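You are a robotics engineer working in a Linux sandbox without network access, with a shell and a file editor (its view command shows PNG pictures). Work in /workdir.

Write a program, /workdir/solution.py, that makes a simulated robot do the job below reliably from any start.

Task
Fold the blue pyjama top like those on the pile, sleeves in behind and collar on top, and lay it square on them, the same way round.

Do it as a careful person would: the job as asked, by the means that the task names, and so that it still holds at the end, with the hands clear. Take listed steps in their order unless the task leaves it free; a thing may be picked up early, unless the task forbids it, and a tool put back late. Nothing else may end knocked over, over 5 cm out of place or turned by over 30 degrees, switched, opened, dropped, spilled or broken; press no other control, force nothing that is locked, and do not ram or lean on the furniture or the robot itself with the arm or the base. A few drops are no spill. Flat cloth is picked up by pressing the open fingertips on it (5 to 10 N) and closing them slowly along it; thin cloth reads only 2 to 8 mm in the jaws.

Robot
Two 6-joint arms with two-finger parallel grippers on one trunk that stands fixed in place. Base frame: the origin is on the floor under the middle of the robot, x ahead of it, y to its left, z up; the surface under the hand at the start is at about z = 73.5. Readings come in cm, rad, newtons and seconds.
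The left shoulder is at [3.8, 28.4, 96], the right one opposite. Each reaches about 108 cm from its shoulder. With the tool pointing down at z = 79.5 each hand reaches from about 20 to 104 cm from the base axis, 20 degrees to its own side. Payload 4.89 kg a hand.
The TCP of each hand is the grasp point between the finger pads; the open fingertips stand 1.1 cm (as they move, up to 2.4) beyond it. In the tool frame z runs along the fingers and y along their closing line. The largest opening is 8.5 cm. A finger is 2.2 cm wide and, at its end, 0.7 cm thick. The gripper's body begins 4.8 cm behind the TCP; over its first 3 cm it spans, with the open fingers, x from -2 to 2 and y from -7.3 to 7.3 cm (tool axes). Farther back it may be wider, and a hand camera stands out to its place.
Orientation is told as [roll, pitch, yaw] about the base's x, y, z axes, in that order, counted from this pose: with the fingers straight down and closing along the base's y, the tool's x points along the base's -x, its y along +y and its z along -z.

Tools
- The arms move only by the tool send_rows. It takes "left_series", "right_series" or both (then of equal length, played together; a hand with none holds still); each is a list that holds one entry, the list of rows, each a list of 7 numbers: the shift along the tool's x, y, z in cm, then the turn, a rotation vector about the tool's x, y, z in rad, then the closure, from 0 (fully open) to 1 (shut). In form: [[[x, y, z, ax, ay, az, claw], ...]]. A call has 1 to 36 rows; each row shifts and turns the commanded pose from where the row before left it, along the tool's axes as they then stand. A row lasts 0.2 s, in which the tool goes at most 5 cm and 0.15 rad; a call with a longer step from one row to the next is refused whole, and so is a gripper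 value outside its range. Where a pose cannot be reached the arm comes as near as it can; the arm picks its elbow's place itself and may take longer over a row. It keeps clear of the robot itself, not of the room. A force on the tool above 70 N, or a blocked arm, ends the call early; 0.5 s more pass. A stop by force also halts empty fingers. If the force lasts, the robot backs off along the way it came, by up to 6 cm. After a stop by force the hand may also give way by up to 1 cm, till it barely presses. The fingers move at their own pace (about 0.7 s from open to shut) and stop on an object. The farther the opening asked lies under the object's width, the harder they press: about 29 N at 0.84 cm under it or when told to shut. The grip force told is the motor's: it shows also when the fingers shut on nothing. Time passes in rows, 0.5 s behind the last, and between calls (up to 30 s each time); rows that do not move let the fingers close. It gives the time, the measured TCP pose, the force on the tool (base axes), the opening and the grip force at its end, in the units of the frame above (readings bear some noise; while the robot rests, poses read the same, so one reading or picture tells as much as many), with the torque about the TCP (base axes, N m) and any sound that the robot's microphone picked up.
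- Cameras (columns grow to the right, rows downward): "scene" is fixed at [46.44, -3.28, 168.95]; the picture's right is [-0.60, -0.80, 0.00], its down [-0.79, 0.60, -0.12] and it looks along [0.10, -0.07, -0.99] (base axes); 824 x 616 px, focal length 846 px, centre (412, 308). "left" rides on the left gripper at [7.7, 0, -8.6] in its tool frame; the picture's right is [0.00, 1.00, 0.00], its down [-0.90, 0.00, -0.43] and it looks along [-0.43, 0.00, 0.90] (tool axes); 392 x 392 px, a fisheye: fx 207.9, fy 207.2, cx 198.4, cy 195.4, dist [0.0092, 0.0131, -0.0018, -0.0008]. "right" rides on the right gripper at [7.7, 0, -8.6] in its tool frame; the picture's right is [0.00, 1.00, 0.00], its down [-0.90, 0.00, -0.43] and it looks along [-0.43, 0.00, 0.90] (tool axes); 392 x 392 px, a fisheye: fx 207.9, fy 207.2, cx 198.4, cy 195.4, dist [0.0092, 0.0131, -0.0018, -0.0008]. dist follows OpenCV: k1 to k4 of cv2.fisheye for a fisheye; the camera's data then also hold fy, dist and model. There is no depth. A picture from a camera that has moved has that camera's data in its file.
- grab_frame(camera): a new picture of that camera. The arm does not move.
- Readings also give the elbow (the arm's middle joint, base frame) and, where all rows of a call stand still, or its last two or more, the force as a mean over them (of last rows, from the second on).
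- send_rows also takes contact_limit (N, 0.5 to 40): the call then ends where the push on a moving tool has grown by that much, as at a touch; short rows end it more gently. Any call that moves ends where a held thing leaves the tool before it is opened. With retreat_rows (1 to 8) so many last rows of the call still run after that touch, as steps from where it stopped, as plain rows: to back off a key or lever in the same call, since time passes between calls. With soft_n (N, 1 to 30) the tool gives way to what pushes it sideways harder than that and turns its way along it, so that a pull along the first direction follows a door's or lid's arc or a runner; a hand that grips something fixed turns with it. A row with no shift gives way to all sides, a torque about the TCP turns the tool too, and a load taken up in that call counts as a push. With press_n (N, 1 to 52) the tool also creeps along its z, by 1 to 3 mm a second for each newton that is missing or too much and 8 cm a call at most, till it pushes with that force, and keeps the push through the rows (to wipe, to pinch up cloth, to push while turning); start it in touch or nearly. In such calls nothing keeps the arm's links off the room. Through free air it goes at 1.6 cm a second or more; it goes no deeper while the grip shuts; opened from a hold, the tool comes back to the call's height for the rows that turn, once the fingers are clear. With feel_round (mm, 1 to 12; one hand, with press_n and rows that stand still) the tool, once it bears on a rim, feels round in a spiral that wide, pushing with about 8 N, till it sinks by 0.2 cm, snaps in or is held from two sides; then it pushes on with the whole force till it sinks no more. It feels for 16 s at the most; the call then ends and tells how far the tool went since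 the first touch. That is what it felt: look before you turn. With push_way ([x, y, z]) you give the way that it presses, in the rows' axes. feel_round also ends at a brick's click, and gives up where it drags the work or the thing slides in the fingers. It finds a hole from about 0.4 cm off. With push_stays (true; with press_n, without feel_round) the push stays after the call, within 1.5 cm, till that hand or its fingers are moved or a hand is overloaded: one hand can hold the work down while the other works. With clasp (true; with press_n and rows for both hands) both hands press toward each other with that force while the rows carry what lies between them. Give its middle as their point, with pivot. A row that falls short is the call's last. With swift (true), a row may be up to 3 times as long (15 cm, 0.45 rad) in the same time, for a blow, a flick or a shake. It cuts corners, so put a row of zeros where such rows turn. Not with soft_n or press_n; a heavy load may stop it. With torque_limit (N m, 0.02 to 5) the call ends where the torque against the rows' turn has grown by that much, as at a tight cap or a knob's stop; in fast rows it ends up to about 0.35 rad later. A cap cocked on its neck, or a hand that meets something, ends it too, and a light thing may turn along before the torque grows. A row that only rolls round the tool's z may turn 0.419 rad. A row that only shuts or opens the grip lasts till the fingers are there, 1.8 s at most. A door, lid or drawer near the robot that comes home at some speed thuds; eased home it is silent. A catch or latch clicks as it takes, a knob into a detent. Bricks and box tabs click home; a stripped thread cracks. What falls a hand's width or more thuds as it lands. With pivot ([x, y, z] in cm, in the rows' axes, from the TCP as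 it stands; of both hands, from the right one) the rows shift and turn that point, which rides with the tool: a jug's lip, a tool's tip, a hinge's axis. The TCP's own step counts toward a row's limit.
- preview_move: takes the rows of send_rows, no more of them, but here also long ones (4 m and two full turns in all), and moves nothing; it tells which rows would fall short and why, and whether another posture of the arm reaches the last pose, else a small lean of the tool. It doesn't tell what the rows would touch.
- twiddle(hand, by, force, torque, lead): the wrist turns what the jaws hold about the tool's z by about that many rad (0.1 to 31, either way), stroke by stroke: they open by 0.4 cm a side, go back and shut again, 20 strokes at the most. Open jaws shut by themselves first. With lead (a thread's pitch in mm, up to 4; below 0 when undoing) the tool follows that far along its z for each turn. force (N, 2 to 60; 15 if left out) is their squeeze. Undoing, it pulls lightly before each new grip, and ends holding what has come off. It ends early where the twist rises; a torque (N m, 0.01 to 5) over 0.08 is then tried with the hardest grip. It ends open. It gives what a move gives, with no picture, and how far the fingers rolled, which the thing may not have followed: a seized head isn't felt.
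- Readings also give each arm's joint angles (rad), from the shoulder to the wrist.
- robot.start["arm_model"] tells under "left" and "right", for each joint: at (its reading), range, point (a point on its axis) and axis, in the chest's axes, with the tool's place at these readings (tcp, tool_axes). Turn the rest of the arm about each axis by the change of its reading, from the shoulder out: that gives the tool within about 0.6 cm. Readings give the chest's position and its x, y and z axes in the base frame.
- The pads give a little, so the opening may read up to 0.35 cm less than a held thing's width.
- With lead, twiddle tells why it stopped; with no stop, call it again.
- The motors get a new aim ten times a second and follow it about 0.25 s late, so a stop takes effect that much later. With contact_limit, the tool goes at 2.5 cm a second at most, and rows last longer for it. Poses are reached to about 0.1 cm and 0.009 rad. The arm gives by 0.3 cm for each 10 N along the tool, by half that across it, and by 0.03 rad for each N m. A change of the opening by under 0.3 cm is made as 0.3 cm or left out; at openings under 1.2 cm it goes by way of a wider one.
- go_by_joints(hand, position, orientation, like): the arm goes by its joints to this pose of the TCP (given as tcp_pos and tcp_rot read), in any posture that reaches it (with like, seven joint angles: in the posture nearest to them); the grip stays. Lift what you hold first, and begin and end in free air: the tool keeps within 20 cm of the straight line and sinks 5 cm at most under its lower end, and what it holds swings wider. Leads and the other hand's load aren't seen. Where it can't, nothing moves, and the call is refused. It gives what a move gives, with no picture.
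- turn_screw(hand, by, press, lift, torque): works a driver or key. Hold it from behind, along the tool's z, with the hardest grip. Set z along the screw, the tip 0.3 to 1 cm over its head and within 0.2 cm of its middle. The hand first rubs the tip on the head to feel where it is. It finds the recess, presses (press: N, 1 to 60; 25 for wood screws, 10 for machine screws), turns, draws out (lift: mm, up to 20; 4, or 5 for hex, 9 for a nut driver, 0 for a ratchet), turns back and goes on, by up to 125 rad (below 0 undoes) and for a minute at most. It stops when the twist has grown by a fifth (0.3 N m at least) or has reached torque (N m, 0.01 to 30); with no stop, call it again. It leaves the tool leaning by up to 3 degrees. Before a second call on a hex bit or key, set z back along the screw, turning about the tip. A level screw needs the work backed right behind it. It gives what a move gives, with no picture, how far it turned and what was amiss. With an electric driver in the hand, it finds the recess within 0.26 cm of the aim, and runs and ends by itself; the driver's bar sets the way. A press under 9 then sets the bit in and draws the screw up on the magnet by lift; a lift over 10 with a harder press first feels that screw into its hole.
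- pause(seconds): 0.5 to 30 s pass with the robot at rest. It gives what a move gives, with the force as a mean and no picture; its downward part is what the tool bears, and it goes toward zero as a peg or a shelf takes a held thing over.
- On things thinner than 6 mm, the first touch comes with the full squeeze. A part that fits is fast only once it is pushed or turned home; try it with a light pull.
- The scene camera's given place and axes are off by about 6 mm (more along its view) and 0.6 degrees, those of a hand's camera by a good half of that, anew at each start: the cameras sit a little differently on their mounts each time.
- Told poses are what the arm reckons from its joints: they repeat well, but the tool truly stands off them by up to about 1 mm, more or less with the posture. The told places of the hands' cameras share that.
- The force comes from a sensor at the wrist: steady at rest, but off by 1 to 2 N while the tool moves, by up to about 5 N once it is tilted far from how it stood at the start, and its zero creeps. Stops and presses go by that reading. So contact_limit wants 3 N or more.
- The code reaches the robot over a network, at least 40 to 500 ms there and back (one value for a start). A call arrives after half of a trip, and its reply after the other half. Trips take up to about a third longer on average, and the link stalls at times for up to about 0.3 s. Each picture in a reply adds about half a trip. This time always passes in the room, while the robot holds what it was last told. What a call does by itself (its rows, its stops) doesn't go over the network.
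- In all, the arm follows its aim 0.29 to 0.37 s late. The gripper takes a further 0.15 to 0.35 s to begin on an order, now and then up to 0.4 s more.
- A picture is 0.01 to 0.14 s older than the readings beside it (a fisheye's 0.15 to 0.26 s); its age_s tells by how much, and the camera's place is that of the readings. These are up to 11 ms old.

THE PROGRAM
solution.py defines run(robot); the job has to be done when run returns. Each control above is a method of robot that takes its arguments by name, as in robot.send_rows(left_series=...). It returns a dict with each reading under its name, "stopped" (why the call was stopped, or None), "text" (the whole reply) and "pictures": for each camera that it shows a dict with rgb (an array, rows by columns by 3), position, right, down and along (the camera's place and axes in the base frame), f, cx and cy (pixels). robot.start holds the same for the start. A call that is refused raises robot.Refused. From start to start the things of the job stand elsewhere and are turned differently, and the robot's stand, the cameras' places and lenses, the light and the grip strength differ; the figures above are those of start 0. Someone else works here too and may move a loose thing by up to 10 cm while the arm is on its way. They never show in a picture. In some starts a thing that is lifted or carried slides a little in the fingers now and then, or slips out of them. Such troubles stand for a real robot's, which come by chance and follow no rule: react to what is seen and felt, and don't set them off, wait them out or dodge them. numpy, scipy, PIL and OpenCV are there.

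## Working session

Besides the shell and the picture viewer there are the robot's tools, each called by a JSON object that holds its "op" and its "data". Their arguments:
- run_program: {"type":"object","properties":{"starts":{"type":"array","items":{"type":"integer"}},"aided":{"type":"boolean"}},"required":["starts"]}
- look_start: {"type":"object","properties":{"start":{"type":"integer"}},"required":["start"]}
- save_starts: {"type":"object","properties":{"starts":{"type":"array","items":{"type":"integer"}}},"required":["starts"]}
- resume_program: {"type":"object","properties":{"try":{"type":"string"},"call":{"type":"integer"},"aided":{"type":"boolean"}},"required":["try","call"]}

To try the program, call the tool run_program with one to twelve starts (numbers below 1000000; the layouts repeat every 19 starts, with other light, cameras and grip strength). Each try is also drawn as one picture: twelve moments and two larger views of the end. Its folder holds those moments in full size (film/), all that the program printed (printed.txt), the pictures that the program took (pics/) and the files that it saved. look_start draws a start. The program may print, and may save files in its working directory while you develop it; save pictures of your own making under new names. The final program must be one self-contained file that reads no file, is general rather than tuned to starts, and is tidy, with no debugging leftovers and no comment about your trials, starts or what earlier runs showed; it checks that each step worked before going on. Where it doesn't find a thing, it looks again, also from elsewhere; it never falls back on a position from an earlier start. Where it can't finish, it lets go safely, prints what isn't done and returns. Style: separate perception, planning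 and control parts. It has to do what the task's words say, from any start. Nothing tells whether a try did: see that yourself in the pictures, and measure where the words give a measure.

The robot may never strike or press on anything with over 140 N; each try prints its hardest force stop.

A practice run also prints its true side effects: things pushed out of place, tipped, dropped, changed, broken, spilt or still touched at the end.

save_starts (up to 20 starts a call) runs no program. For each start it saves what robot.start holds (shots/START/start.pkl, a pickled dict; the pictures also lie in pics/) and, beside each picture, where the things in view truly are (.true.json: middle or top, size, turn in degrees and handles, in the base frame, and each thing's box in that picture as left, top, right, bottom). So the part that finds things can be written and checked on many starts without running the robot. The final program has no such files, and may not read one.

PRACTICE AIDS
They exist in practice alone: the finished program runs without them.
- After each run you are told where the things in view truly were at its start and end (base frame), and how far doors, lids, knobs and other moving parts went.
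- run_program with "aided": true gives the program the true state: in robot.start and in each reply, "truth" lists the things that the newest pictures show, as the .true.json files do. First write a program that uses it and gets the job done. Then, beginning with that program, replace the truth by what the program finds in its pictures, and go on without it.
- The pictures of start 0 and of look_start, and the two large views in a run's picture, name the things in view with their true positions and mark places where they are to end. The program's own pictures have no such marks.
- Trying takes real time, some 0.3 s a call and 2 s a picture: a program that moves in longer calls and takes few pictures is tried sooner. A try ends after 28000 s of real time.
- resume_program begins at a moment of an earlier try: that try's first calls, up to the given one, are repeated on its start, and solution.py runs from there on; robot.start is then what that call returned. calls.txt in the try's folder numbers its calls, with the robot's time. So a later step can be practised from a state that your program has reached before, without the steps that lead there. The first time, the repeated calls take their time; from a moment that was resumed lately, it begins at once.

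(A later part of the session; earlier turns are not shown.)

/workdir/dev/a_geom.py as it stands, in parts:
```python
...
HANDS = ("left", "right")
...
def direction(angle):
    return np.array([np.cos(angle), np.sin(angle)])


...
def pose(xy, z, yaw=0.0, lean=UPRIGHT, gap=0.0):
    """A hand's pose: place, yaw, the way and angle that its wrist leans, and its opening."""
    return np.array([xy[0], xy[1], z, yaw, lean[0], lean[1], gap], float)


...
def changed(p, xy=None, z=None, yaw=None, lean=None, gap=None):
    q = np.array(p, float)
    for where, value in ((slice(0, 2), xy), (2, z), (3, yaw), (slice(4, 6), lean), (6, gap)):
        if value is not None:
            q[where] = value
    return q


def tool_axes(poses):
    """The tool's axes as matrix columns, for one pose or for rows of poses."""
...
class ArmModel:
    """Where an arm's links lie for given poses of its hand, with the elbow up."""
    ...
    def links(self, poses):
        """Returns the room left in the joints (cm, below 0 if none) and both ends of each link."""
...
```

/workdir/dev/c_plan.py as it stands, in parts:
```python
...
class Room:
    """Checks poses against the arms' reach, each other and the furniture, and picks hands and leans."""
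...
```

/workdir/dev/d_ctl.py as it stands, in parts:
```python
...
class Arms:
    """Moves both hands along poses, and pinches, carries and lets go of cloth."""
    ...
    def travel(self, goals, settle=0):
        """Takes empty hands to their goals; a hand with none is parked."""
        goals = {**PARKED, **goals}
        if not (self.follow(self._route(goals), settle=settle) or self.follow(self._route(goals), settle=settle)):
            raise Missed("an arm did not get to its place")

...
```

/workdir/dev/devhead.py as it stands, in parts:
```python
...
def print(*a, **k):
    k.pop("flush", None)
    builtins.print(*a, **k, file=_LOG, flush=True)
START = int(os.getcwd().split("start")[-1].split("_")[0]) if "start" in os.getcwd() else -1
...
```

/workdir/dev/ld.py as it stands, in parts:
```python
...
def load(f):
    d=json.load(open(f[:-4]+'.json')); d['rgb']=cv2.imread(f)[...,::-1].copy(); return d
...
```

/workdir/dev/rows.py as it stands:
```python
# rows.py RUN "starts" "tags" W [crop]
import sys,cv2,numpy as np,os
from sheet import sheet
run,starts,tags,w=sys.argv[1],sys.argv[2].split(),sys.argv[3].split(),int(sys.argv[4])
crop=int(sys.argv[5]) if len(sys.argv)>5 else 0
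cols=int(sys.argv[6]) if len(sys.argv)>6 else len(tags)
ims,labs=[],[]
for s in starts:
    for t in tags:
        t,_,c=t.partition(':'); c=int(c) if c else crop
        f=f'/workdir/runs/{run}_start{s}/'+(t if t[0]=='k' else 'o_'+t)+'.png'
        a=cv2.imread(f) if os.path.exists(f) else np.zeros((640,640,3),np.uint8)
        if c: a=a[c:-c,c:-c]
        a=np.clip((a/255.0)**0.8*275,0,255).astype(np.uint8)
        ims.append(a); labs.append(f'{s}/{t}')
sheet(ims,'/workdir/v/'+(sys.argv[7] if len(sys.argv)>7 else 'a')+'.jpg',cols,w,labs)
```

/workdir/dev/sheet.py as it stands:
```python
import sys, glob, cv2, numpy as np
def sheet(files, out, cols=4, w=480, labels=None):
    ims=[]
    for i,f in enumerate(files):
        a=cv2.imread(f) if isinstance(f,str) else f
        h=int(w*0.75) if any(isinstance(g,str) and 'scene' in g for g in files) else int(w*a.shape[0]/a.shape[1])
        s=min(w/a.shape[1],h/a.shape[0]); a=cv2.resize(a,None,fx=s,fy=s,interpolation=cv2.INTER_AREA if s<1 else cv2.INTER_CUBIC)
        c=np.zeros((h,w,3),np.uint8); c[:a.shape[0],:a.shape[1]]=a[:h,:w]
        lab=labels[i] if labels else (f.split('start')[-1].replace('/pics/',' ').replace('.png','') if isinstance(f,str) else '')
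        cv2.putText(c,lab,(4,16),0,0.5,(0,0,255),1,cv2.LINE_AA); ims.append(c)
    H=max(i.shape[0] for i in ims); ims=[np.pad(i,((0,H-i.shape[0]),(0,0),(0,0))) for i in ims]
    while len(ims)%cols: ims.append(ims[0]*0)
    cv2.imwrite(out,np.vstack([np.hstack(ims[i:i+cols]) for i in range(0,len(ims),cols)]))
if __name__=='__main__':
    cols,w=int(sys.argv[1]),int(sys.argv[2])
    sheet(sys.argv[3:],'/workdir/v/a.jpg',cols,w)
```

```bash
cd /workdir/dev; python3 rows.py 014 "2 1 5 13 0 6 7 15" "1" 400 170 4; grep -h -A2 "^VIEW 1" ../runs/014_start{5,13,0,6}/log.txt | cut -c1-200
```

```text
VIEW 1 area 253 [ 54.48 -13.62] [{'own_corners': [[53.8, -18.2, 73.8], [55.9, -14.6, 73.6], [63.3, -11.9, 73.6], [44.6, -11.9, 73.6]], 'neck': [55.4, -8.2, 74.2], 'top_z': 85.2, 'lies_open': 0.21, 'co
PLAN twists 1 cost 0.20
  mv t=42.1 w=52 n=17  | l [63.19 -9.73 83.33  0.68  0.23  0.19] g3.6 F[0.9, -0.6, 1.4] | r [ 44.51 -15.22  83.25   0.04  -0.3   -0.02] g3.6 F[-0.3, 0.9, 1.7] 
--
VIEW 1 area 278 [51.21 -4.94] [{'own_corners': [[53.4, -9.2, 73.8], [52.8, -5.1, 73.6], [57.2, 1.5, 73.6], [42.2, -9.7, 73.6]], 'neck': [48.7, -0.3, 74.2], 'top_z': 85.2, 'lies_open': 0.2, 'corners': 
PLAN twists 1 cost 0.22
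  mv t=38.8 w=51 n=14  | l [56.51  3.53 83.36  1.27  0.09  0.29] g3.63 F[-0.8, -0.8, -0.3] | r [ 44.13 -12.04  83.28   0.73  -0.23  -0.2 ] g3.61 F[-0.1, -0.2, 1.6] 
--
VIEW 1 area 288 [66.11 -9.26] [{'own_corners': [[67.8, -13.7, 73.8], [67.9, -9.5, 73.6], [73.1, -3.6, 73.6], [56.7, -12.7, 73.6]], 'neck': [64.4, -4.1, 74.1], 'top_z': 85.2, 'lies_open': 0.21, 'corner
PLAN twists 1 cost 0.09
  mv t=37.7 w=55 n=17  | l [72.13 -1.26 82.99  1.18  0.12  0.27] g3.65 F[-0.6, -0.1, -0.3] | r [ 58.05 -15.46  83.31   0.6   -0.25  -0.17] g3.65 F[0.3, -1.0, 1.0] 
--
VIEW 1 area 262 [38.65 -4.44] [{'own_corners': [[39.7, -9.1, 73.8], [40.2, -5.0, 73.6], [46.0, 0.3, 73.6], [28.8, -6.9, 73.6]], 'neck': [37.3, 0.7, 74.2], 'top_z': 85.3, 'lies_open': 0.21, 'corners': 
PLAN twists 1 cost 1.52
  mv t=43.2 w=55 n=14  | l [45.45  2.44 83.3   1.03  0.15  0.26] g3.63 F[-0.2, -0.4, 0.0] | r [30.32 -9.53 83.28  0.48 -0.13 -0.07] g3.61 F[-0.1, 0.4, -0.2] 
```

View /workdir/v/a.jpg

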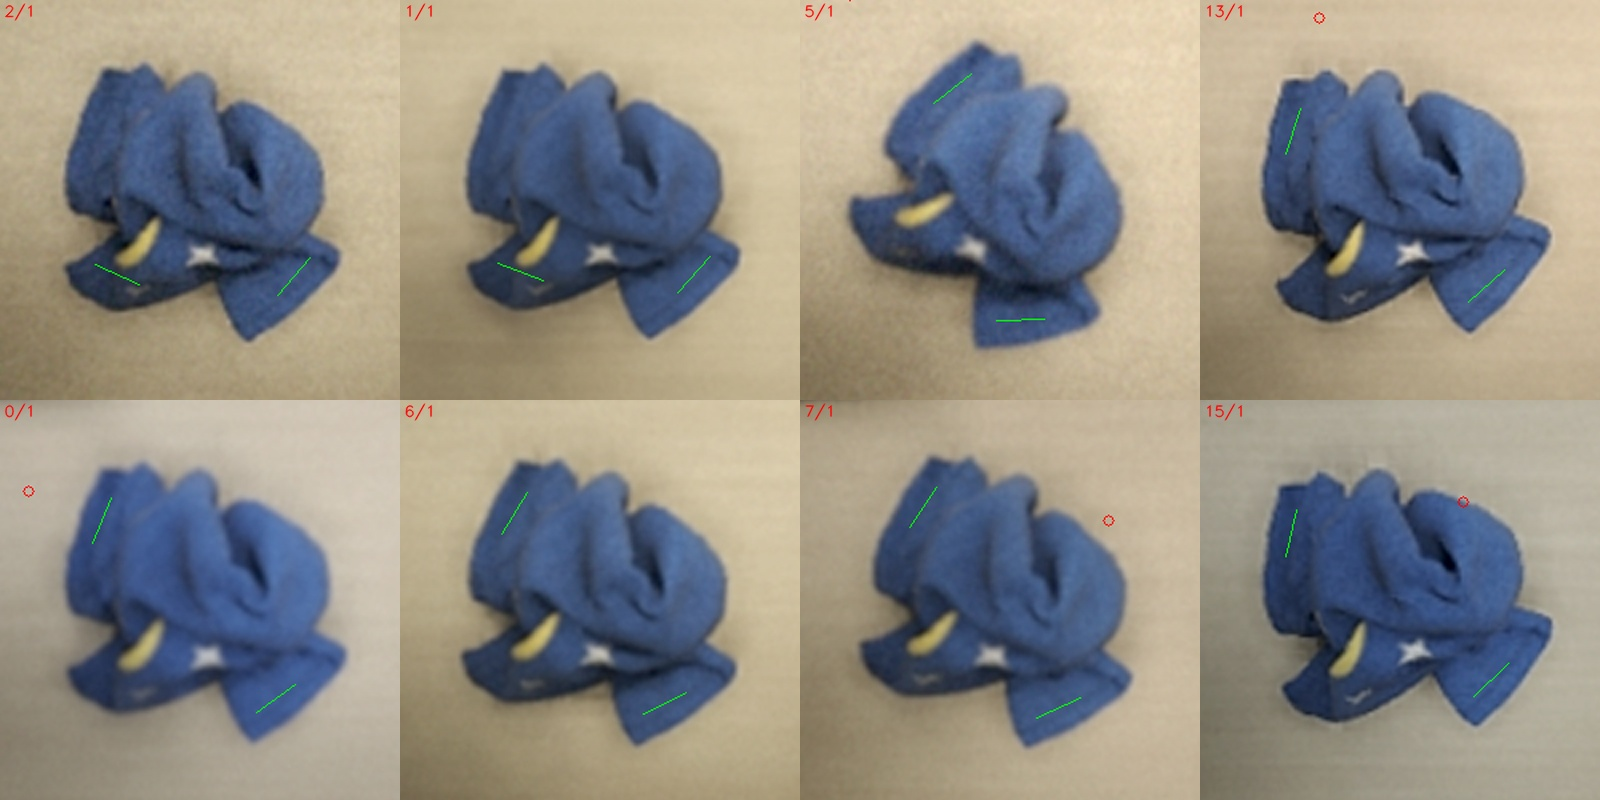

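```bash
cd /workdir/dev; python3 rows.py 014 "2 1 4 0 15" "2 3 4 5" 330 40; grep -hE "^(FLAT|Not|MISSED)" ../runs/014_start{2,1,4,0,15,11,10}/log.txt | cut -c1-150
```

```text
FLAT [ 51.46 -19.12] 0.43 L 25.9 w 36.9 flat 0.461 marks 0 [23.89 15.39] [ 14.31 -17.17]
FLAT [ 47.64 -40.29] 1.38 L 41.7 w 29.1 flat 0.851 marks 0 [29.16 23.57] [ 30.1  -18.41]
Not done: the top could not be spread flat.
FLAT [62.02  0.53] -1.75 L 43.5 w 17.8 flat 0.517 marks 0 [43.19 11.41] [ 29.64 -13.79]
Not done: the top could not be spread flat.
FLAT [ 34.8  -26.46] 0.00 L 28.6 w 31.0 flat 0.547 marks 3 [25.84 20.81] [ 25.55 -25.19]
FLAT [ 44.92 -50.36] 1.44 L 41.7 w 30.9 flat 0.929 marks 6 [32.27 24.31] [ 31.82 -21.54]
Not done: the arms cannot reach the cloth where they would have to.
FLAT [ 49.39 -11.41] 0.05 L 28.2 w 30.8 flat 0.527 marks 3 [26.75 20.61] [ 24.38 -23.73]
FLAT [ 61.63 -36.97] 1.56 L 43.2 w 30.7 flat 0.947 marks 6 [34.28 24.84] [ 32.23 -21.79]
FLAT [ 39.99 -14.73] 0.04 L 42.5 w 31.2 flat 0.926 marks 0 [33.33 20.72] [ 34.63 -18.97]
FLAT [47.59 -8.29] 0.07 L 27.9 w 30.9 flat 0.525 marks 3 [26.64 19.46] [ 23.43 -23.22]
FLAT [56.94 10.85] -1.55 L 43.6 w 30.6 flat 0.926 marks 6 [34.86 22.02] [ 32.86 -21.55]
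FLAT [ 37.6  -12.07] 0.01 L 40.9 w 31.4 flat 0.932 marks 0 [29.56 23.83] [ 29.83 -24.98]
FLAT [ 44.59 -17.89] -0.02 L 28.5 w 31.0 flat 0.529 marks 2 [26.22 21.37] [ 26.66 -24.63]
FLAT [ 34.7  -19.57] 0.01 L 37.6 w 31.4 flat 0.783 marks 0 [31.   22.17] [ 33.81 -22.87]
FLAT [ 34.8  -19.09] 0.00 L 37.8 w 31.4 flat 0.800 marks 0 [31.62 22.26] [ 32.78 -23.54]
Not done: the top could not be spread flat.
FLAT [ 29.8 -14.6] 0.00 L 27.6 w 30.1 flat 0.497 marks 2 [26.41 19.38] [ 25.59 -23.22]
FLAT [ 20.99 -18.71] 0.04 L 38.6 w 30.0 flat 0.789 marks 0 [31.83 19.  ] [ 29.58 -20.74]
FLAT [ 21.44 -17.28] 0.13 L 40.1 w 30.9 flat 0.868 marks 0 [31.32 18.28] [ 29.23 -21.98]
Not done: the top could not be spread flat.
```

View /workdir/v/a.jpg

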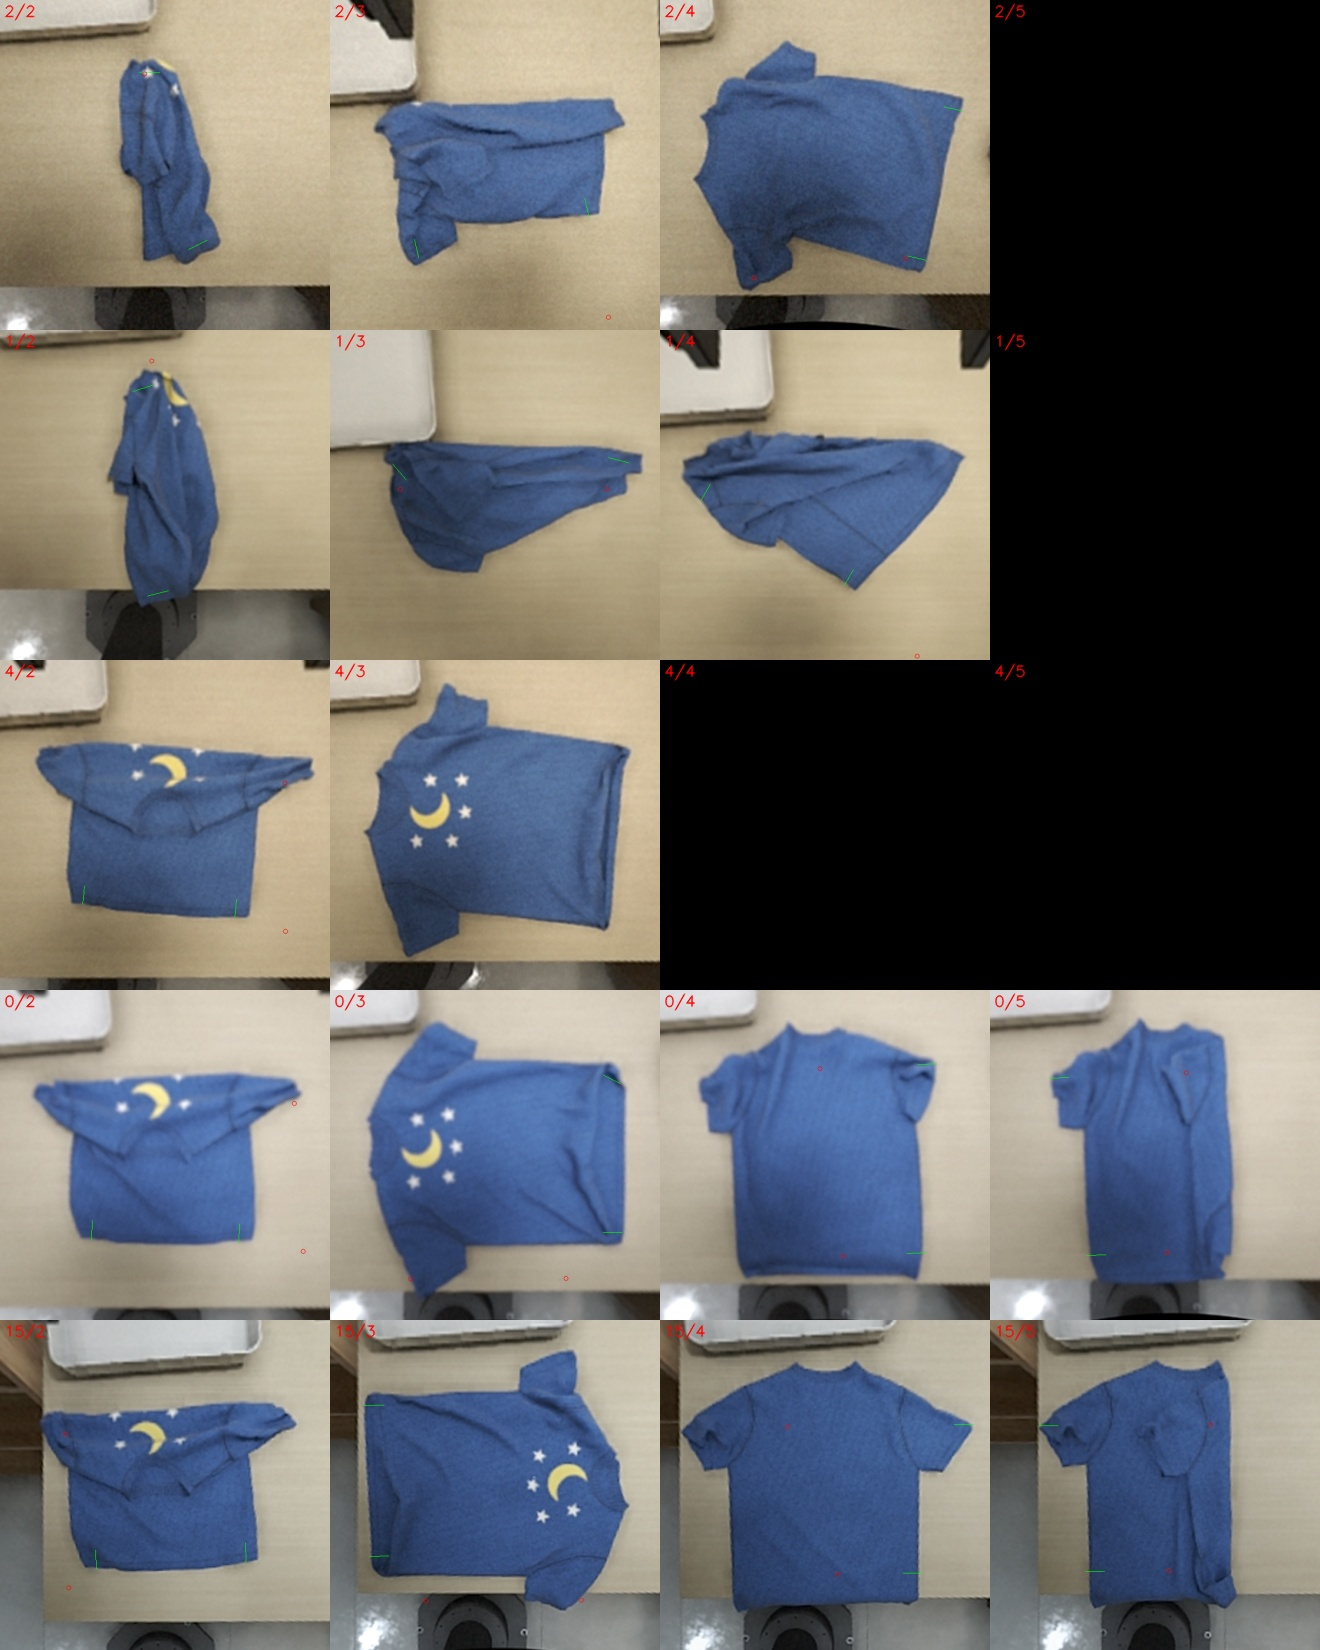

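```bash
cd /workdir/runs; for s in 5 0 7 15 13 6; do echo "== $s"; grep -E "^SITE" 014_start$s/log.txt | cut -c1-60;  grep -E "^(FLAT)" 014_start$s/log.txt | tail -1; grep -E "^(SIDE|STRIP|PACKET)" 014_start$s/log.txt | cut -c1-200; grep -E "^VIEW" 014_start$s/log.txt | tail -2 | sed "s/'lies_open.*//" ; sed -n '/^STRIP/,/^PILE/p' 014_start$s/log.txt | grep " mv" | sed -n '4,6p' | sed 's/F\[[^]]*\]//g' | cut -c1-220; done
```

```text
== 5
SITE [ 34.6 -20. ] 0.0 table [ 33.6 102.6  27.6] [array([[ 7
FLAT [ 34.   -19.05] 0.02 L 42.5 w 31.2 flat 0.932 marks 0 [32.   19.61] [ 34.25 -18.04]
SIDE -1 [-7.68 -8.   -8.31 -8.42 -8.33 -8.25 -7.96 -8.07 -8.18 -8.09]
SIDE 1 [8.02 8.34 8.46 8.39 8.51 8.64 8.56 8.48 8.61 8.13]
STRIP [ 33.   -19.56] 0.02 L 43.3 w 16.8
PACKET [ 53.62 -18.88] -3.08 L 21.4 w 18.5 marks [ 8.84 -1.61]
VIEW 5 area 719 [ 54.44 -19.25] [{'own_corners': [[34.2, -22.3, 75.2], [35.0, -15.7, 74.8], [64.1, -18.3, 75.3], [65.8, -25.6, 74.5]], 'neck': [76.0, -19.2, 73.7], 'top_z': 77.9, 
VIEW 6 area 377 [ 43.39 -19.27] [{'own_corners': [[35.4, -22.4, 74.9], [36.1, -16.5, 74.5], [43.9, -18.1, 75.5], [51.0, -28.9, 74.9]], 'neck': [33.0, -19.7, 73.8], 'top_z': 77.4, 
  mv t=155.1 w=970 n=3 {'press_n': 7.0} | l [ 74.48 -12.24  76.18  -1.55   0.08   0.01] g3.16  | r [ 74.55 -25.46  76.16   1.58   0.08   0.  ] g3.25  
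  mv t=157.6 w=1008 n=2 {'press_n': 7.0} | l [ 72.9  -12.29  76.28  -1.56   0.09   0.  ] g0.67  | r [ 72.94 -25.51  76.21   1.59   0.09  -0.  ] g0.43  
  mv t=161.9 w=1070 n=17  | l [ 33.54 -12.46  77.23  -1.55  -0.75  -0.  ] g0.61  | r [ 35.24 -26.07  77.55   1.59  -0.18   0.18] g0.2  
== 0
SITE [ 39.2 -14. ] 0.0 table [ 38.2 108.6  33.4] [array([[ 8
FLAT [ 39.99 -14.73] 0.04 L 42.5 w 31.2 flat 0.926 marks 0 [33.33 20.72] [ 34.63 -18.97]
SIDE -1 [-8.19 -8.55 -8.7  -9.05 -9.   -8.75 -8.5  -8.45 -8.6  -8.15]
SIDE 1 [8.28 8.95 9.24 9.32 9.4  9.49 9.37 9.66 9.94 9.82]
STRIP [ 37.99 -15.15] 0.04 L 43.9 w 18.2
PACKET [ 60.25 -15.59] 3.11 L 22.0 w 19.2 marks [8.84 0.49]
VIEW 6 area 766 [ 59.79 -14.19] [{'own_corners': [[40.1, -18.4, 74.5], [41.0, -9.2, 75.3], [73.7, -17.1, 76.2], [73.8, -12.7, 74.5]], 'neck': [80.4, -11.9, 73.7], 'top_z': 77.2, 
VIEW 7 area 399 [ 49.87 -15.24] [{'own_corners': [[40.9, -17.3, 74.3], [42.9, -8.3, 74.4], [54.2, -15.0, 75.0], [47.9, -13.5, 75.1]], 'neck': [39.5, -14.7, 73.8], 'top_z': 77.9, 
  mv t=167.6 w=1052 n=3 {'press_n': 7.0} | l [79.   -6.21 75.93 -1.53  0.09  0.01] g3.21  | r [ 79.32 -20.7   76.05   1.61   0.1    0.01] g3.27  
  mv t=169.4 w=1074 n=2 {'press_n': 7.0} | l [77.45 -6.25 76.11 -1.53  0.09  0.01] g0.27  | r [ 77.75 -20.79  76.22   1.61   0.09   0.01] g0.24  
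  mv t=173.7 w=1120 n=17  | l [39.38 -7.57 77.29 -1.53 -0.69 -0.04] g0.24  | r [ 40.71 -22.8   77.44   1.61  -0.5   -0.  ] g0.24  
== 7
SITE [ 27. -18.] 0.0 table [29.  98.4 13. ] [array([[ 70.6, 
FLAT [ 27.55 -17.53] 0.01 L 39.4 w 31.0 flat 0.861 marks 0 [32.18 18.51] [ 32.13 -18.29]
SIDE -1 [-7.12 -6.69 -7.05 -7.01 -7.38 -7.54 -7.7  -8.07 -8.23 -5.39]
SIDE 1 [8.91 9.   9.07 8.96 8.84 8.52 8.4  8.07 7.75 5.23]
STRIP [ 27.4  -17.15] -0.02 L 39.3 w 16.0
PACKET [ 44.78 -17.48] 3.12 L 20.3 w 16.5 marks [ 6.95 -0.04]
VIEW 6 area 630 [ 46.58 -17.46] [{'own_corners': [[32.7, -22.7, 75.1], [31.0, -10.6, 76.3], [55.3, -14.0, 74.7], [55.7, -22.4, 76.9]], 'neck': [65.7, -18.4, 73.7], 'top_z': 78.0, 
VIEW 7 area 321 [ 35.16 -17.12] [{'own_corners': [[32.8, -23.2, 74.7], [32.1, -11.5, 74.7], [35.6, -12.7, 75.2], [39.4, -21.3, 74.6]], 'neck': [25.2, -16.6, 72.8], 'top_z': 78.5, 
  mv t=161.2 w=1050 n=2 {'press_n': 7.0} | l [ 63.47 -11.56  76.29  -1.59   0.09   0.01] g0.68  | r [ 63.21 -24.23  76.37   1.56   0.08  -0.15] g0.32  
  mv t=165.3 w=1098 n=17  | l [ 25.35 -10.53  79.61  -1.59  -0.75  -0.  ] g0.32  | r [ 25.77 -22.93  77.58   1.55   0.01   0.24] g0.24  SHORT ["left hand out of reach, approached as far as the arm can: row 17 (row 17: th
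  mv t=166.2 w=1108 n=1  | l [ 25.23 -10.57  79.5   -1.59  -0.75  -0.  ] g0.32  | r [ 25.73 -23.14  77.84   1.55  -0.     0.25] g0.24  SHORT ["left hand out of reach, approached as far as the arm can: row 1 (row 1: the a
== 15
SITE [ 36.2 -12. ] 0.0 table [ 39.2 109.   12.6] [array([[ 8
FLAT [ 37.6  -12.07] 0.01 L 40.9 w 31.4 flat 0.932 marks 0 [29.56 23.83] [ 29.83 -24.98]
SIDE -1 [-8.56 -7.99 -8.21 -8.24 -8.07 -7.89 -8.12 -8.15 -7.97 -7.2 ]
SIDE 1 [9.16 9.44 9.5  9.37 9.24 9.11 8.78 8.85 8.72 8.39]
STRIP [ 37.68 -11.82] -0.03 L 40.6 w 17.3
PACKET [ 56.12 -11.79] -3.12 L 22.0 w 17.8 marks [9.79 0.61]
VIEW 6 area 698 [ 56.99 -12.36] [{'own_corners': [[42.4, -20.2, 75.8], [42.1, -4.0, 76.1], [67.1, -17.1, 74.4], [67.1, -8.0, 75.5]], 'neck': [77.0, -14.0, 73.7], 'top_z': 77.2, 
VIEW 7 area 374 [ 45.77 -11.99] [{'own_corners': [[44.5, -20.9, 74.7], [43.6, -3.8, 75.0], [43.7, -15.9, 74.6], [44.7, -6.3, 75.0]], 'neck': [35.2, -13.3, 72.4], 'top_z': 78.5, 
  mv t=161.7 w=1127 n=2 {'press_n': 7.0} | l [74.61 -6.35 76.28 -1.6   0.09 -0.15] g0.58  | r [ 75.35 -19.99  76.27   1.54   0.09  -0.16] g0.25  
  mv t=165.8 w=1177 n=17  | l [35.65 -4.51 77.34 -1.6  -0.7   0.01] g0.32  | r [ 35.04 -19.14  77.36   1.54  -0.26   0.  ] g0.22  
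  mv t=167.6 w=1194 n=2  | l [35.04 -4.49 77.3  -1.6  -0.7   0.01] g1.8  | r [ 34.49 -19.17  77.3    1.54  -0.26   0.  ] g1.8  
== 13
SITE [ 31.6 -20. ] 0.09999999999999999 table [28.6 98.4 32.6
FLAT [ 30.7  -19.14] 0.09 L 43.3 w 32.2 flat 0.940 marks 0 [33.49 22.6 ] [ 36.16 -18.62]
SIDE -1 [-8.4  -8.74 -8.93 -8.68 -8.61 -8.38 -7.99 -7.96 -7.92 -7.67]
SIDE 1 [9.06 9.17 9.1  9.02 8.94 8.86 8.58 8.3  8.02 7.54]
STRIP [ 30.17 -19.18] 0.06 L 43.8 w 17.6
PACKET [ 51.31 -16.87] -3.02 L 20.4 w 17.8 marks [ 6.49 -0.36]
VIEW 5 area 746 [ 51.2  -17.99] [{'own_corners': [[31.4, -22.5, 75.3], [31.2, -16.5, 75.0], [63.1, -20.4, 76.7], [64.9, -22.9, 74.5]], 'neck': [72.7, -17.0, 73.7], 'top_z': 77.5, 
VIEW 6 area 355 [ 41.38 -18.  ] [{'own_corners': [[32.7, -22.6, 75.3], [32.3, -16.7, 74.6], [42.7, -19.4, 74.4], [40.0, -23.6, 74.5]], 'neck': [34.5, -14.0, 76.4], 'top_z': 79.7, 
  mv t=148.0 w=945 n=2 {'press_n': 7.0} | l [69.65 -9.92 76.15 -1.52  0.09  0.01] g0.59  | r [ 70.38 -23.77  76.25   1.63   0.09   0.01] g0.4  
  mv t=149.5 w=965 n=17  | l [69.19 -9.75 84.26 -1.51 -0.01 -0.  ] g0.33  | r [ 69.92 -23.88  84.35   1.63  -0.    -0.01] g0.0  SHORT ['stopped in row 4 (right hand): the held thing left the tool; the commanded pose is n
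  mv t=153.1 w=1014 n=14  | l [ 29.68 -11.63  77.76  -1.51  -0.75   0.  ] g0.29  | r [ 31.93 -26.01  77.9    1.63  -0.18   0.18] g0.0  
== 6
SITE [ 23.2 -22. ] 0.0 table [19.2 87.8 27. ] [array([[60.4,
FLAT [ 22.99 -22.15] 0.03 L 42.7 w 31.5 flat 0.937 marks 0 [30.14 20.38] [ 34.31 -19.74]
SIDE -1 [-7.58 -7.58 -7.96 -7.98 -7.98 -7.98 -7.77 -7.77 -7.97 -7.97]
SIDE 1 [9.05 9.13 9.21 9.29 9.17 9.05 8.94 9.01 8.9  8.78]
STRIP [ 22.56 -22.26] 0.01 L 43.1 w 17.0
PACKET [ 41.79 -22.76] 3.14 L 21.8 w 17.6 marks [9.19 1.09]
VIEW 5 area 730 [ 43.77 -22.04] [{'own_corners': [[23.2, -25.7, 75.4], [24.0, -19.7, 74.7], [52.9, -21.2, 75.7], [56.7, -26.5, 75.6]], 'neck': [65.1, -22.9, 73.7], 'top_z': 77.0, 
VIEW 6 area 365 [ 31.45 -22.55] [{'own_corners': [[22.8, -24.9, 74.4], [24.4, -19.7, 74.4], [31.9, -20.2, 74.3], [38.1, -26.1, 74.8]], 'neck': [20.6, -24.4, 73.7], 'top_z': 77.7, 
  mv t=165.3 w=1050 n=3 {'press_n': 7.0} | l [ 63.62 -15.03  76.06  -1.56   0.09   0.  ] g3.24  | r [ 64.8  -28.38  76.08   1.59   0.08  -0.  ] g3.24  
  mv t=168.4 w=1089 n=2 {'press_n': 7.0} | l [ 61.94 -15.13  76.23  -1.56   0.09   0.  ] g0.39  | r [ 63.07 -28.47  76.19   1.58   0.08   0.  ] g0.53  
  mv t=172.8 w=1143 n=17  | l [ 22.95 -14.39  80.01  -1.56  -0.65   0.37] g0.39  | r [ 22.22 -28.08  77.71   1.58   0.     0.49] g0.21  SHORT ["left hand out of reach, approached as far as the arm can: row 17 (row 17: th
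```

```bash
cd /workdir/dev; python3 - <<'EOF'
import subprocess,re,cv2,numpy as np
from sheet import sheet
ims=[];labs=[]
for s in (5,0,7,15,13,6):
    n=int(re.findall(r'^VIEW (\d+)',open(f'../runs/014_start{s}/log.txt').read(),re.M)[-1])
    for k,c in ((n-3,60),(n-1,80),(n,170)):
        a=cv2.imread(f'../runs/014_start{s}/o_{k}.png')[c:-c,c:-c]; ims.append(np.clip((a/255.)**0.8*285,0,255).astype(np.uint8)); labs.append(f'{s}/{k}')
ims=ims[0::3]+ims[1::3]+ims[2::3]; labs=labs[0::3]+labs[1::3]+labs[2::3]
sheet(ims,'/workdir/v/a.jpg',6,300,labs)
EOF
```

```text
(no output)
```

View /workdir/v/a.jpg

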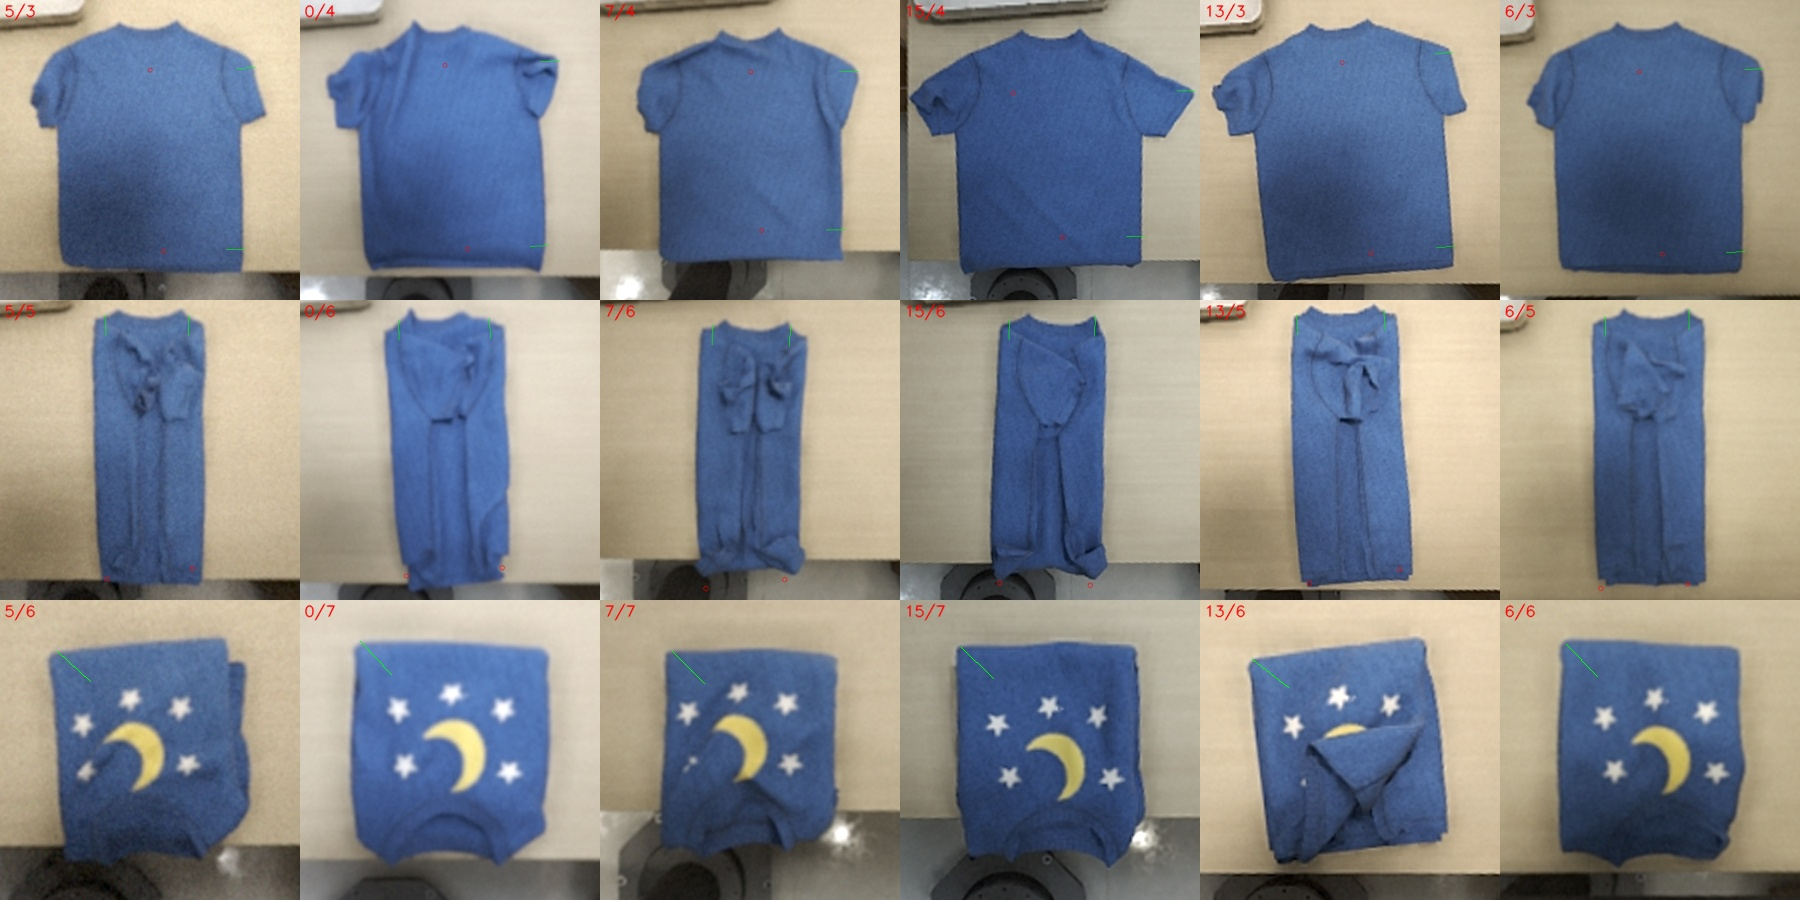

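```bash
cd /workdir/dev; cat > t7.py <<'EOF'
exec(open('a_geom.py').read())
import re,glob,pickle
np.set_printoptions(precision=1,suppress=True,linewidth=200)
st=pickle.load(open('/workdir/shots/5/start.pkl','rb')); M={h:ArmModel(st,h) for h in HANDS}
def pts(h,p):
    _,a,b=M[h].links(p); return a[0][:,None]+(b-a)[0][:,None]*np.linspace(0,1,9)[:,None]
seen=set(); ok=[]
for f in glob.glob('/workdir/runs/014*/log.txt'):
    for l in open(f):
        if not l.startswith('  mv'): continue
        for h,v,g in re.findall(r'\| ([lr]) \[([^\]]*)\] g([\d.]+)',l):
            h={'l':'left','r':'right'}[h]; p=np.r_[np.array(v.split(),float),float(g)]; P=pts(h,p)
            d=(np.hypot(P[...,0],P[...,1]).min(1)-ArmModel.RADII); x=(P[...,0].min(1)-ArmModel.RADII)
            if 'SHORT' in l and h+' hand out' in l:
                print(f[14:25],h,p[:6],d[2:],'x',x[2:],P[np.argmin(d[2:])+2][[0,-1]].ravel(),l.split('SHORT')[1][60:170].split(':')[-1])
            else: ok.append((d[2:].min(),h,p,d[2:],x[2:]))
for o in sorted(ok,key=lambda o:o[0])[:12]: print(o[1],o[2][:6],o[3],o[4])
EOF
python3 t7.py; grep -h "robot's body" ../runs/01[01]*/log.txt | cut -c1-330 | head
```

```text
014_start6/ left [ 22.9 -14.4  80.   -1.6  -0.7   0.4] [14.   1.8  1.8  4.7 19.2 26.4 16.4] x [ 9.2  1.6  1.   2.9 15.1 22.1 14.4] [ 5.3  3.4 90.6  8.6 -6.2 97.8]  the arm would meet the robot's body; short by 3.1 cm and 0.0 rad)"]

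014_start6/ left [ 22.9 -14.3  80.   -1.6  -0.7   0.4] [14.   1.8  1.8  4.6 19.1 26.3 16.3] x [ 9.2  1.6  0.9  2.8 15.  22.1 14.4] [ 5.2  3.5 90.6  8.6 -6.2 97.7]  the arm would meet the robot's body; short by 2.7 cm and 0.0 rad)"]

014_start6/ left [ 22.9 -14.3  80.   -1.6  -0.7   0.4] [14.   1.8  1.8  4.6 19.1 26.3 16.3] x [ 9.2  1.6  0.9  2.8 15.  22.1 14.4] [ 5.2  3.5 90.6  8.6 -6.2 97.7]  the arm would meet the robot's body; short by 2.7 cm and 0.0 rad)"]

014_start10 left [22.5 -4.7 77.   1.6 -0.3 -0. ] [19.5  7.4  7.3 11.3 16.7 21.9 17.6] x [ 9.4  6.7  5.5 10.6 16.1 21.4 17.1] [  9.8   6.2  98.5  15.6  -4.7 100.2]  the arm would meet the robot's body; short by 1.0 cm and 0.017 rad)"]

014_start10 left [22.4 -4.7 77.   1.6 -0.3 -0. ] [19.4  7.3  7.2 11.2 16.6 21.8 17.5] x [ 9.3  6.6  5.4 10.5 16.  21.3 17. ] [  9.7   6.2  98.5  15.5  -4.7 100.2]  the arm would meet the robot's body; short by 0.8 cm and 0.0 rad)"]

014_start10 left [22.4 -4.7 77.   1.6 -0.3 -0. ] [19.4  7.3  7.2 11.2 16.6 21.8 17.5] x [ 9.3  6.6  5.4 10.5 16.  21.3 17. ] [  9.7   6.2  98.5  15.5  -4.7 100.2]  the arm would meet the robot's body; short by 0.9 cm and 0.017 rad)"]

014_start10 right [ 21.2 -29.8  77.8   1.5   0.1   0.6] [33.4 21.2 21.2 22.5 29.6 34.8 29.8] x [ 4.6 10.2  8.2 17.3 16.  18.5 18.5] [ 12.5 -22.2 102.5  22.3 -16.1  97.8]  the arm would meet the robot's body; short by 1.6 cm and 0.0 rad)"]

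014_start10 left [22.4 -4.7 77.  -1.6 -0.3 -0. ] [19.3  7.3  7.2 11.3 16.6 21.8 17.2] x [ 9.3  6.6  5.4 10.5 16.  21.3 17. ] [  9.7   6.   98.6  15.5  -4.9 100.2]  the arm would meet the robot's body; short by 1.0 cm and 0.017 rad)"]

014_start10 left [22.4 -4.7 77.  -1.6 -0.3 -0. ] [19.4  7.3  7.2 11.3 16.6 21.8 17.2] x [ 9.3  6.6  5.5 10.5 16.  21.3 17. ] [  9.8   6.1  98.6  15.5  -4.9 100.2]  the arm would meet the robot's body; short by 0.9 cm and 0.017 rad)"]

014_start10 left [22.5 -4.7 77.  -1.6 -0.3 -0. ] [19.4  7.3  7.2 11.3 16.6 21.8 17.2] x [ 9.3  6.6  5.5 10.5 16.  21.3 17. ] [  9.8   6.   98.6  15.5  -4.9 100.2]  the arm would meet the robot's body; short by 0.9 cm and 0.017 rad)"]

014_start10 left [22.5 -4.7 77.  -1.6 -0.3 -0. ] [19.6  7.5  7.4 11.5 16.7 21.8 17.3] x [ 9.4  6.8  5.6 10.8 16.1 21.4 17.1] [  9.9   6.2  98.5  15.8  -4.7 100.2]  the arm would meet the robot's body; short by 1.0 cm and 0.017 rad)"]

014_start10 left [22.5 -4.7 77.  -1.6 -0.3 -0. ] [19.5  7.5  7.3 11.6 16.7 21.9 17.3] x [ 9.4  6.8  5.7 10.8 16.1 21.4 17.1] [ 10.    6.   98.7  15.8  -5.  100.2]  the arm would meet the robot's body; short by 0.9 cm and 0.017 rad)"]

014_start10 left [22.5 -4.7 77.  -1.6 -0.3 -0. ] [19.5  7.5  7.3 11.6 16.7 21.9 17.3] x [ 9.4  6.8  5.7 10.8 16.1 21.4 17.1] [ 10.    6.   98.7  15.8  -5.  100.2]  the arm would meet the robot's body; short by 0.9 cm and 0.017 rad)"]

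014_start7/ left [ 25.4 -10.5  79.6  -1.6  -0.8  -0. ] [13.1  1.8  0.9  8.4 19.8 26.7 17. ] x [ 8.2  1.6  0.9  2.8 17.1 24.6 15.9] [  5.2   0.9  93.9   8.9 -10.5  97.3]  the arm would meet the robot's body; short by 2.6 cm and 0.0 rad)"]

014_start7/ left [ 25.2 -10.6  79.5  -1.6  -0.8  -0. ] [13.   1.7  0.8  8.4 19.7 26.6 16.9] x [ 8.2  1.5  0.8  2.7 17.  24.5 15.8] [  5.1   0.9  93.8   8.7 -10.6  97.2]  the arm would meet the robot's body; short by 2.1 cm and 0.0 rad)"]

014_start7/ left [ 25.2 -10.6  79.5  -1.6  -0.8  -0. ] [13.   1.7  0.8  8.4 19.7 26.6 16.9] x [ 8.2  1.5  0.8  2.7 17.  24.5 15.8] [  5.1   0.9  93.8   8.7 -10.6  97.2]  the arm would meet the robot's body; short by 2.1 cm and 0.0 rad)"]

left [ 20.8 -10.6  82.   -1.6  -0.8  -0. ] [ 9.7 -2.  -2.4  6.6 15.7 22.1 12.5] [ 5.5 -2.2 -2.8 -1.7 12.3 19.6 11.4]
left [ 18.8 -13.3  82.6  -1.6  -0.7   0.4] [10.9 -0.6 -1.4  0.8 15.1 21.9 12. ] [ 6.3 -2.1 -2.6 -1.5 10.6 17.5 10.2]
left [ 25.2 -11.7  80.3  -1.5  -0.8   0. ] [12.7  2.1  0.8  9.4 20.1 26.6 16.6] [ 8.   1.5  0.8  2.7 16.7 24.1 15.8]
left [ 25.2 -10.6  79.5  -1.6  -0.8  -0. ] [13.   1.7  0.9  8.4 19.4 26.2 16.9] [ 8.2  1.5  0.8  2.7 16.7 24.1 15.8]
left [ 22.8 -14.3  80.   -1.6  -0.7   0.4] [14.   1.8  1.8  4.4 18.8 25.8 16.3] [ 9.2  1.5  0.9  2.8 14.7 21.5 14.3]
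left [ 29.1 -11.7  77.7  -1.5  -0.8   0. ] [15.3  5.3  4.  11.7 23.5 30.2 20.4] [10.6  4.8  4.   6.6 20.6 27.9 19.6]
left [ 29.1 -12.5  79.7  -1.6  -0.8  -0. ] [15.1  5.6  4.1 12.3 23.8 30.5 20.8] [10.   4.9  4.   6.6 20.6 27.9 19.7]
left [ 29.7 -11.6  77.8  -1.5  -0.8   0. ] [15.8  5.8  4.5 12.  24.2 31.1 21. ] [10.9  5.3  4.5  7.2 21.5 29.  20.3]
left [19.3 -4.7 80.3  1.6 -0.3 -0. ] [17.3  5.1  5.   8.3 13.3 18.2 14.5] [ 6.7  4.   3.   7.4 12.5 17.6 13.8]
left [19.3 -4.8 80.3 -1.6 -0.3 -0. ] [17.3  5.1  5.1  8.3 13.3 18.2 14.1] [ 6.7  4.   3.   7.4 12.6 17.6 13.9]
left [21.3 -8.8 80.1  1.6 -0.3 -0. ] [17.3  6.   5.2 12.1 16.7 21.4 17.9] [ 7.9  6.   4.9  9.3 14.5 19.6 15.8]
left [19.3 -4.7 83.9 -1.6 -0.3 -0. ] [17.4  5.2  5.2  8.5 13.  17.6 14.1] [ 5.2  4.2  3.1  7.6 12.3 17.  13.9]
  mv t=98.2 w=841 n=16  | l [ 28.68 -14.55  76.67  -1.57  -0.15   0.3 ] g3.19 F[0.3, 0.0, -0.3] | r [ 28.42 -30.    78.05   1.57  -0.14   0.33] g3.17 F[1.1, -0.7, 0.2] SHORT ["right hand out of reach, approached as far as the arm can: row 16 (row 16: the arm would meet the robot's body; short by 1.4 cm and 0.035 rad)"]
  mv t=140.4 w=1213 n=2  | r [ 41.85 -62.54  81.46  -1.52  -0.75   0.  ] g2.99 F[0.1, 0.6, 3.1] SHORT ["right hand out of reach, approached as far as the arm can: row 1 (row 1: the arm would meet the robot's body; short by 2.0 cm and 0.0 rad)"]
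  mv t=130.4 w=1117 n=2  | r [ 44.15 -60.06  82.15  -1.88  -0.76   0.  ] g2.96 F[1.1, -0.6, 1.4] SHORT ["right hand out of reach, approached as far as the arm can: row 1 (row 1: the arm would meet the robot's body; short by 0.9 cm and 0.0 rad)"]
```

```bash
cd /workdir/dev; cat > x_prev.py <<'EOF'

def run(robot):
    rng = np.random.default_rng(START)
    room = Room(robot.start); A = Arms(robot, room); out = []
    hand = HANDS[START % 2]
    A.travel({hand: pose((45, -5 if hand == "left" else -15), 100)}, settle=2)
    t0 = time.time()
    while len(out) < 700 and time.time() - t0 < 330:
        xy = (rng.uniform(14, 45), rng.uniform(-40, 15) if hand == "left" else rng.uniform(-85, 5))
        p = pose(xy, rng.uniform(75.7, 84), rng.choice([-1.57, 1.57, 0]), rng.uniform(0, 0.8) * direction(rng.uniform(-np.pi, np.pi)))
        if room.arms[hand].links(p)[0][0] < 0: continue
        chain = np.array([A.aim[hand], changed(p, z=p[2] + 14), p]); axes = tool_axes(chain)
        shifts = np.einsum("nij,ni->nj", axes[:-1], np.diff(chain[:, :3], axis=0))
        turns = Rotation.from_matrix(axes[:-1].transpose(0, 2, 1) @ axes[1:]).as_rotvec()
        r = robot.preview_move(**{hand + "_series": [np.hstack([shifts, turns, np.ones((2, 1))]).tolist()]})
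        out.append((hand, p, r["text"][:400]))
    pickle.dump(out, open("prev.pkl", "wb"))
EOF
./mk.sh a_geom.py devhead.py b_see.py c_plan.py d_ctl.py e_job.py x_prev.py
```

```text
built
```

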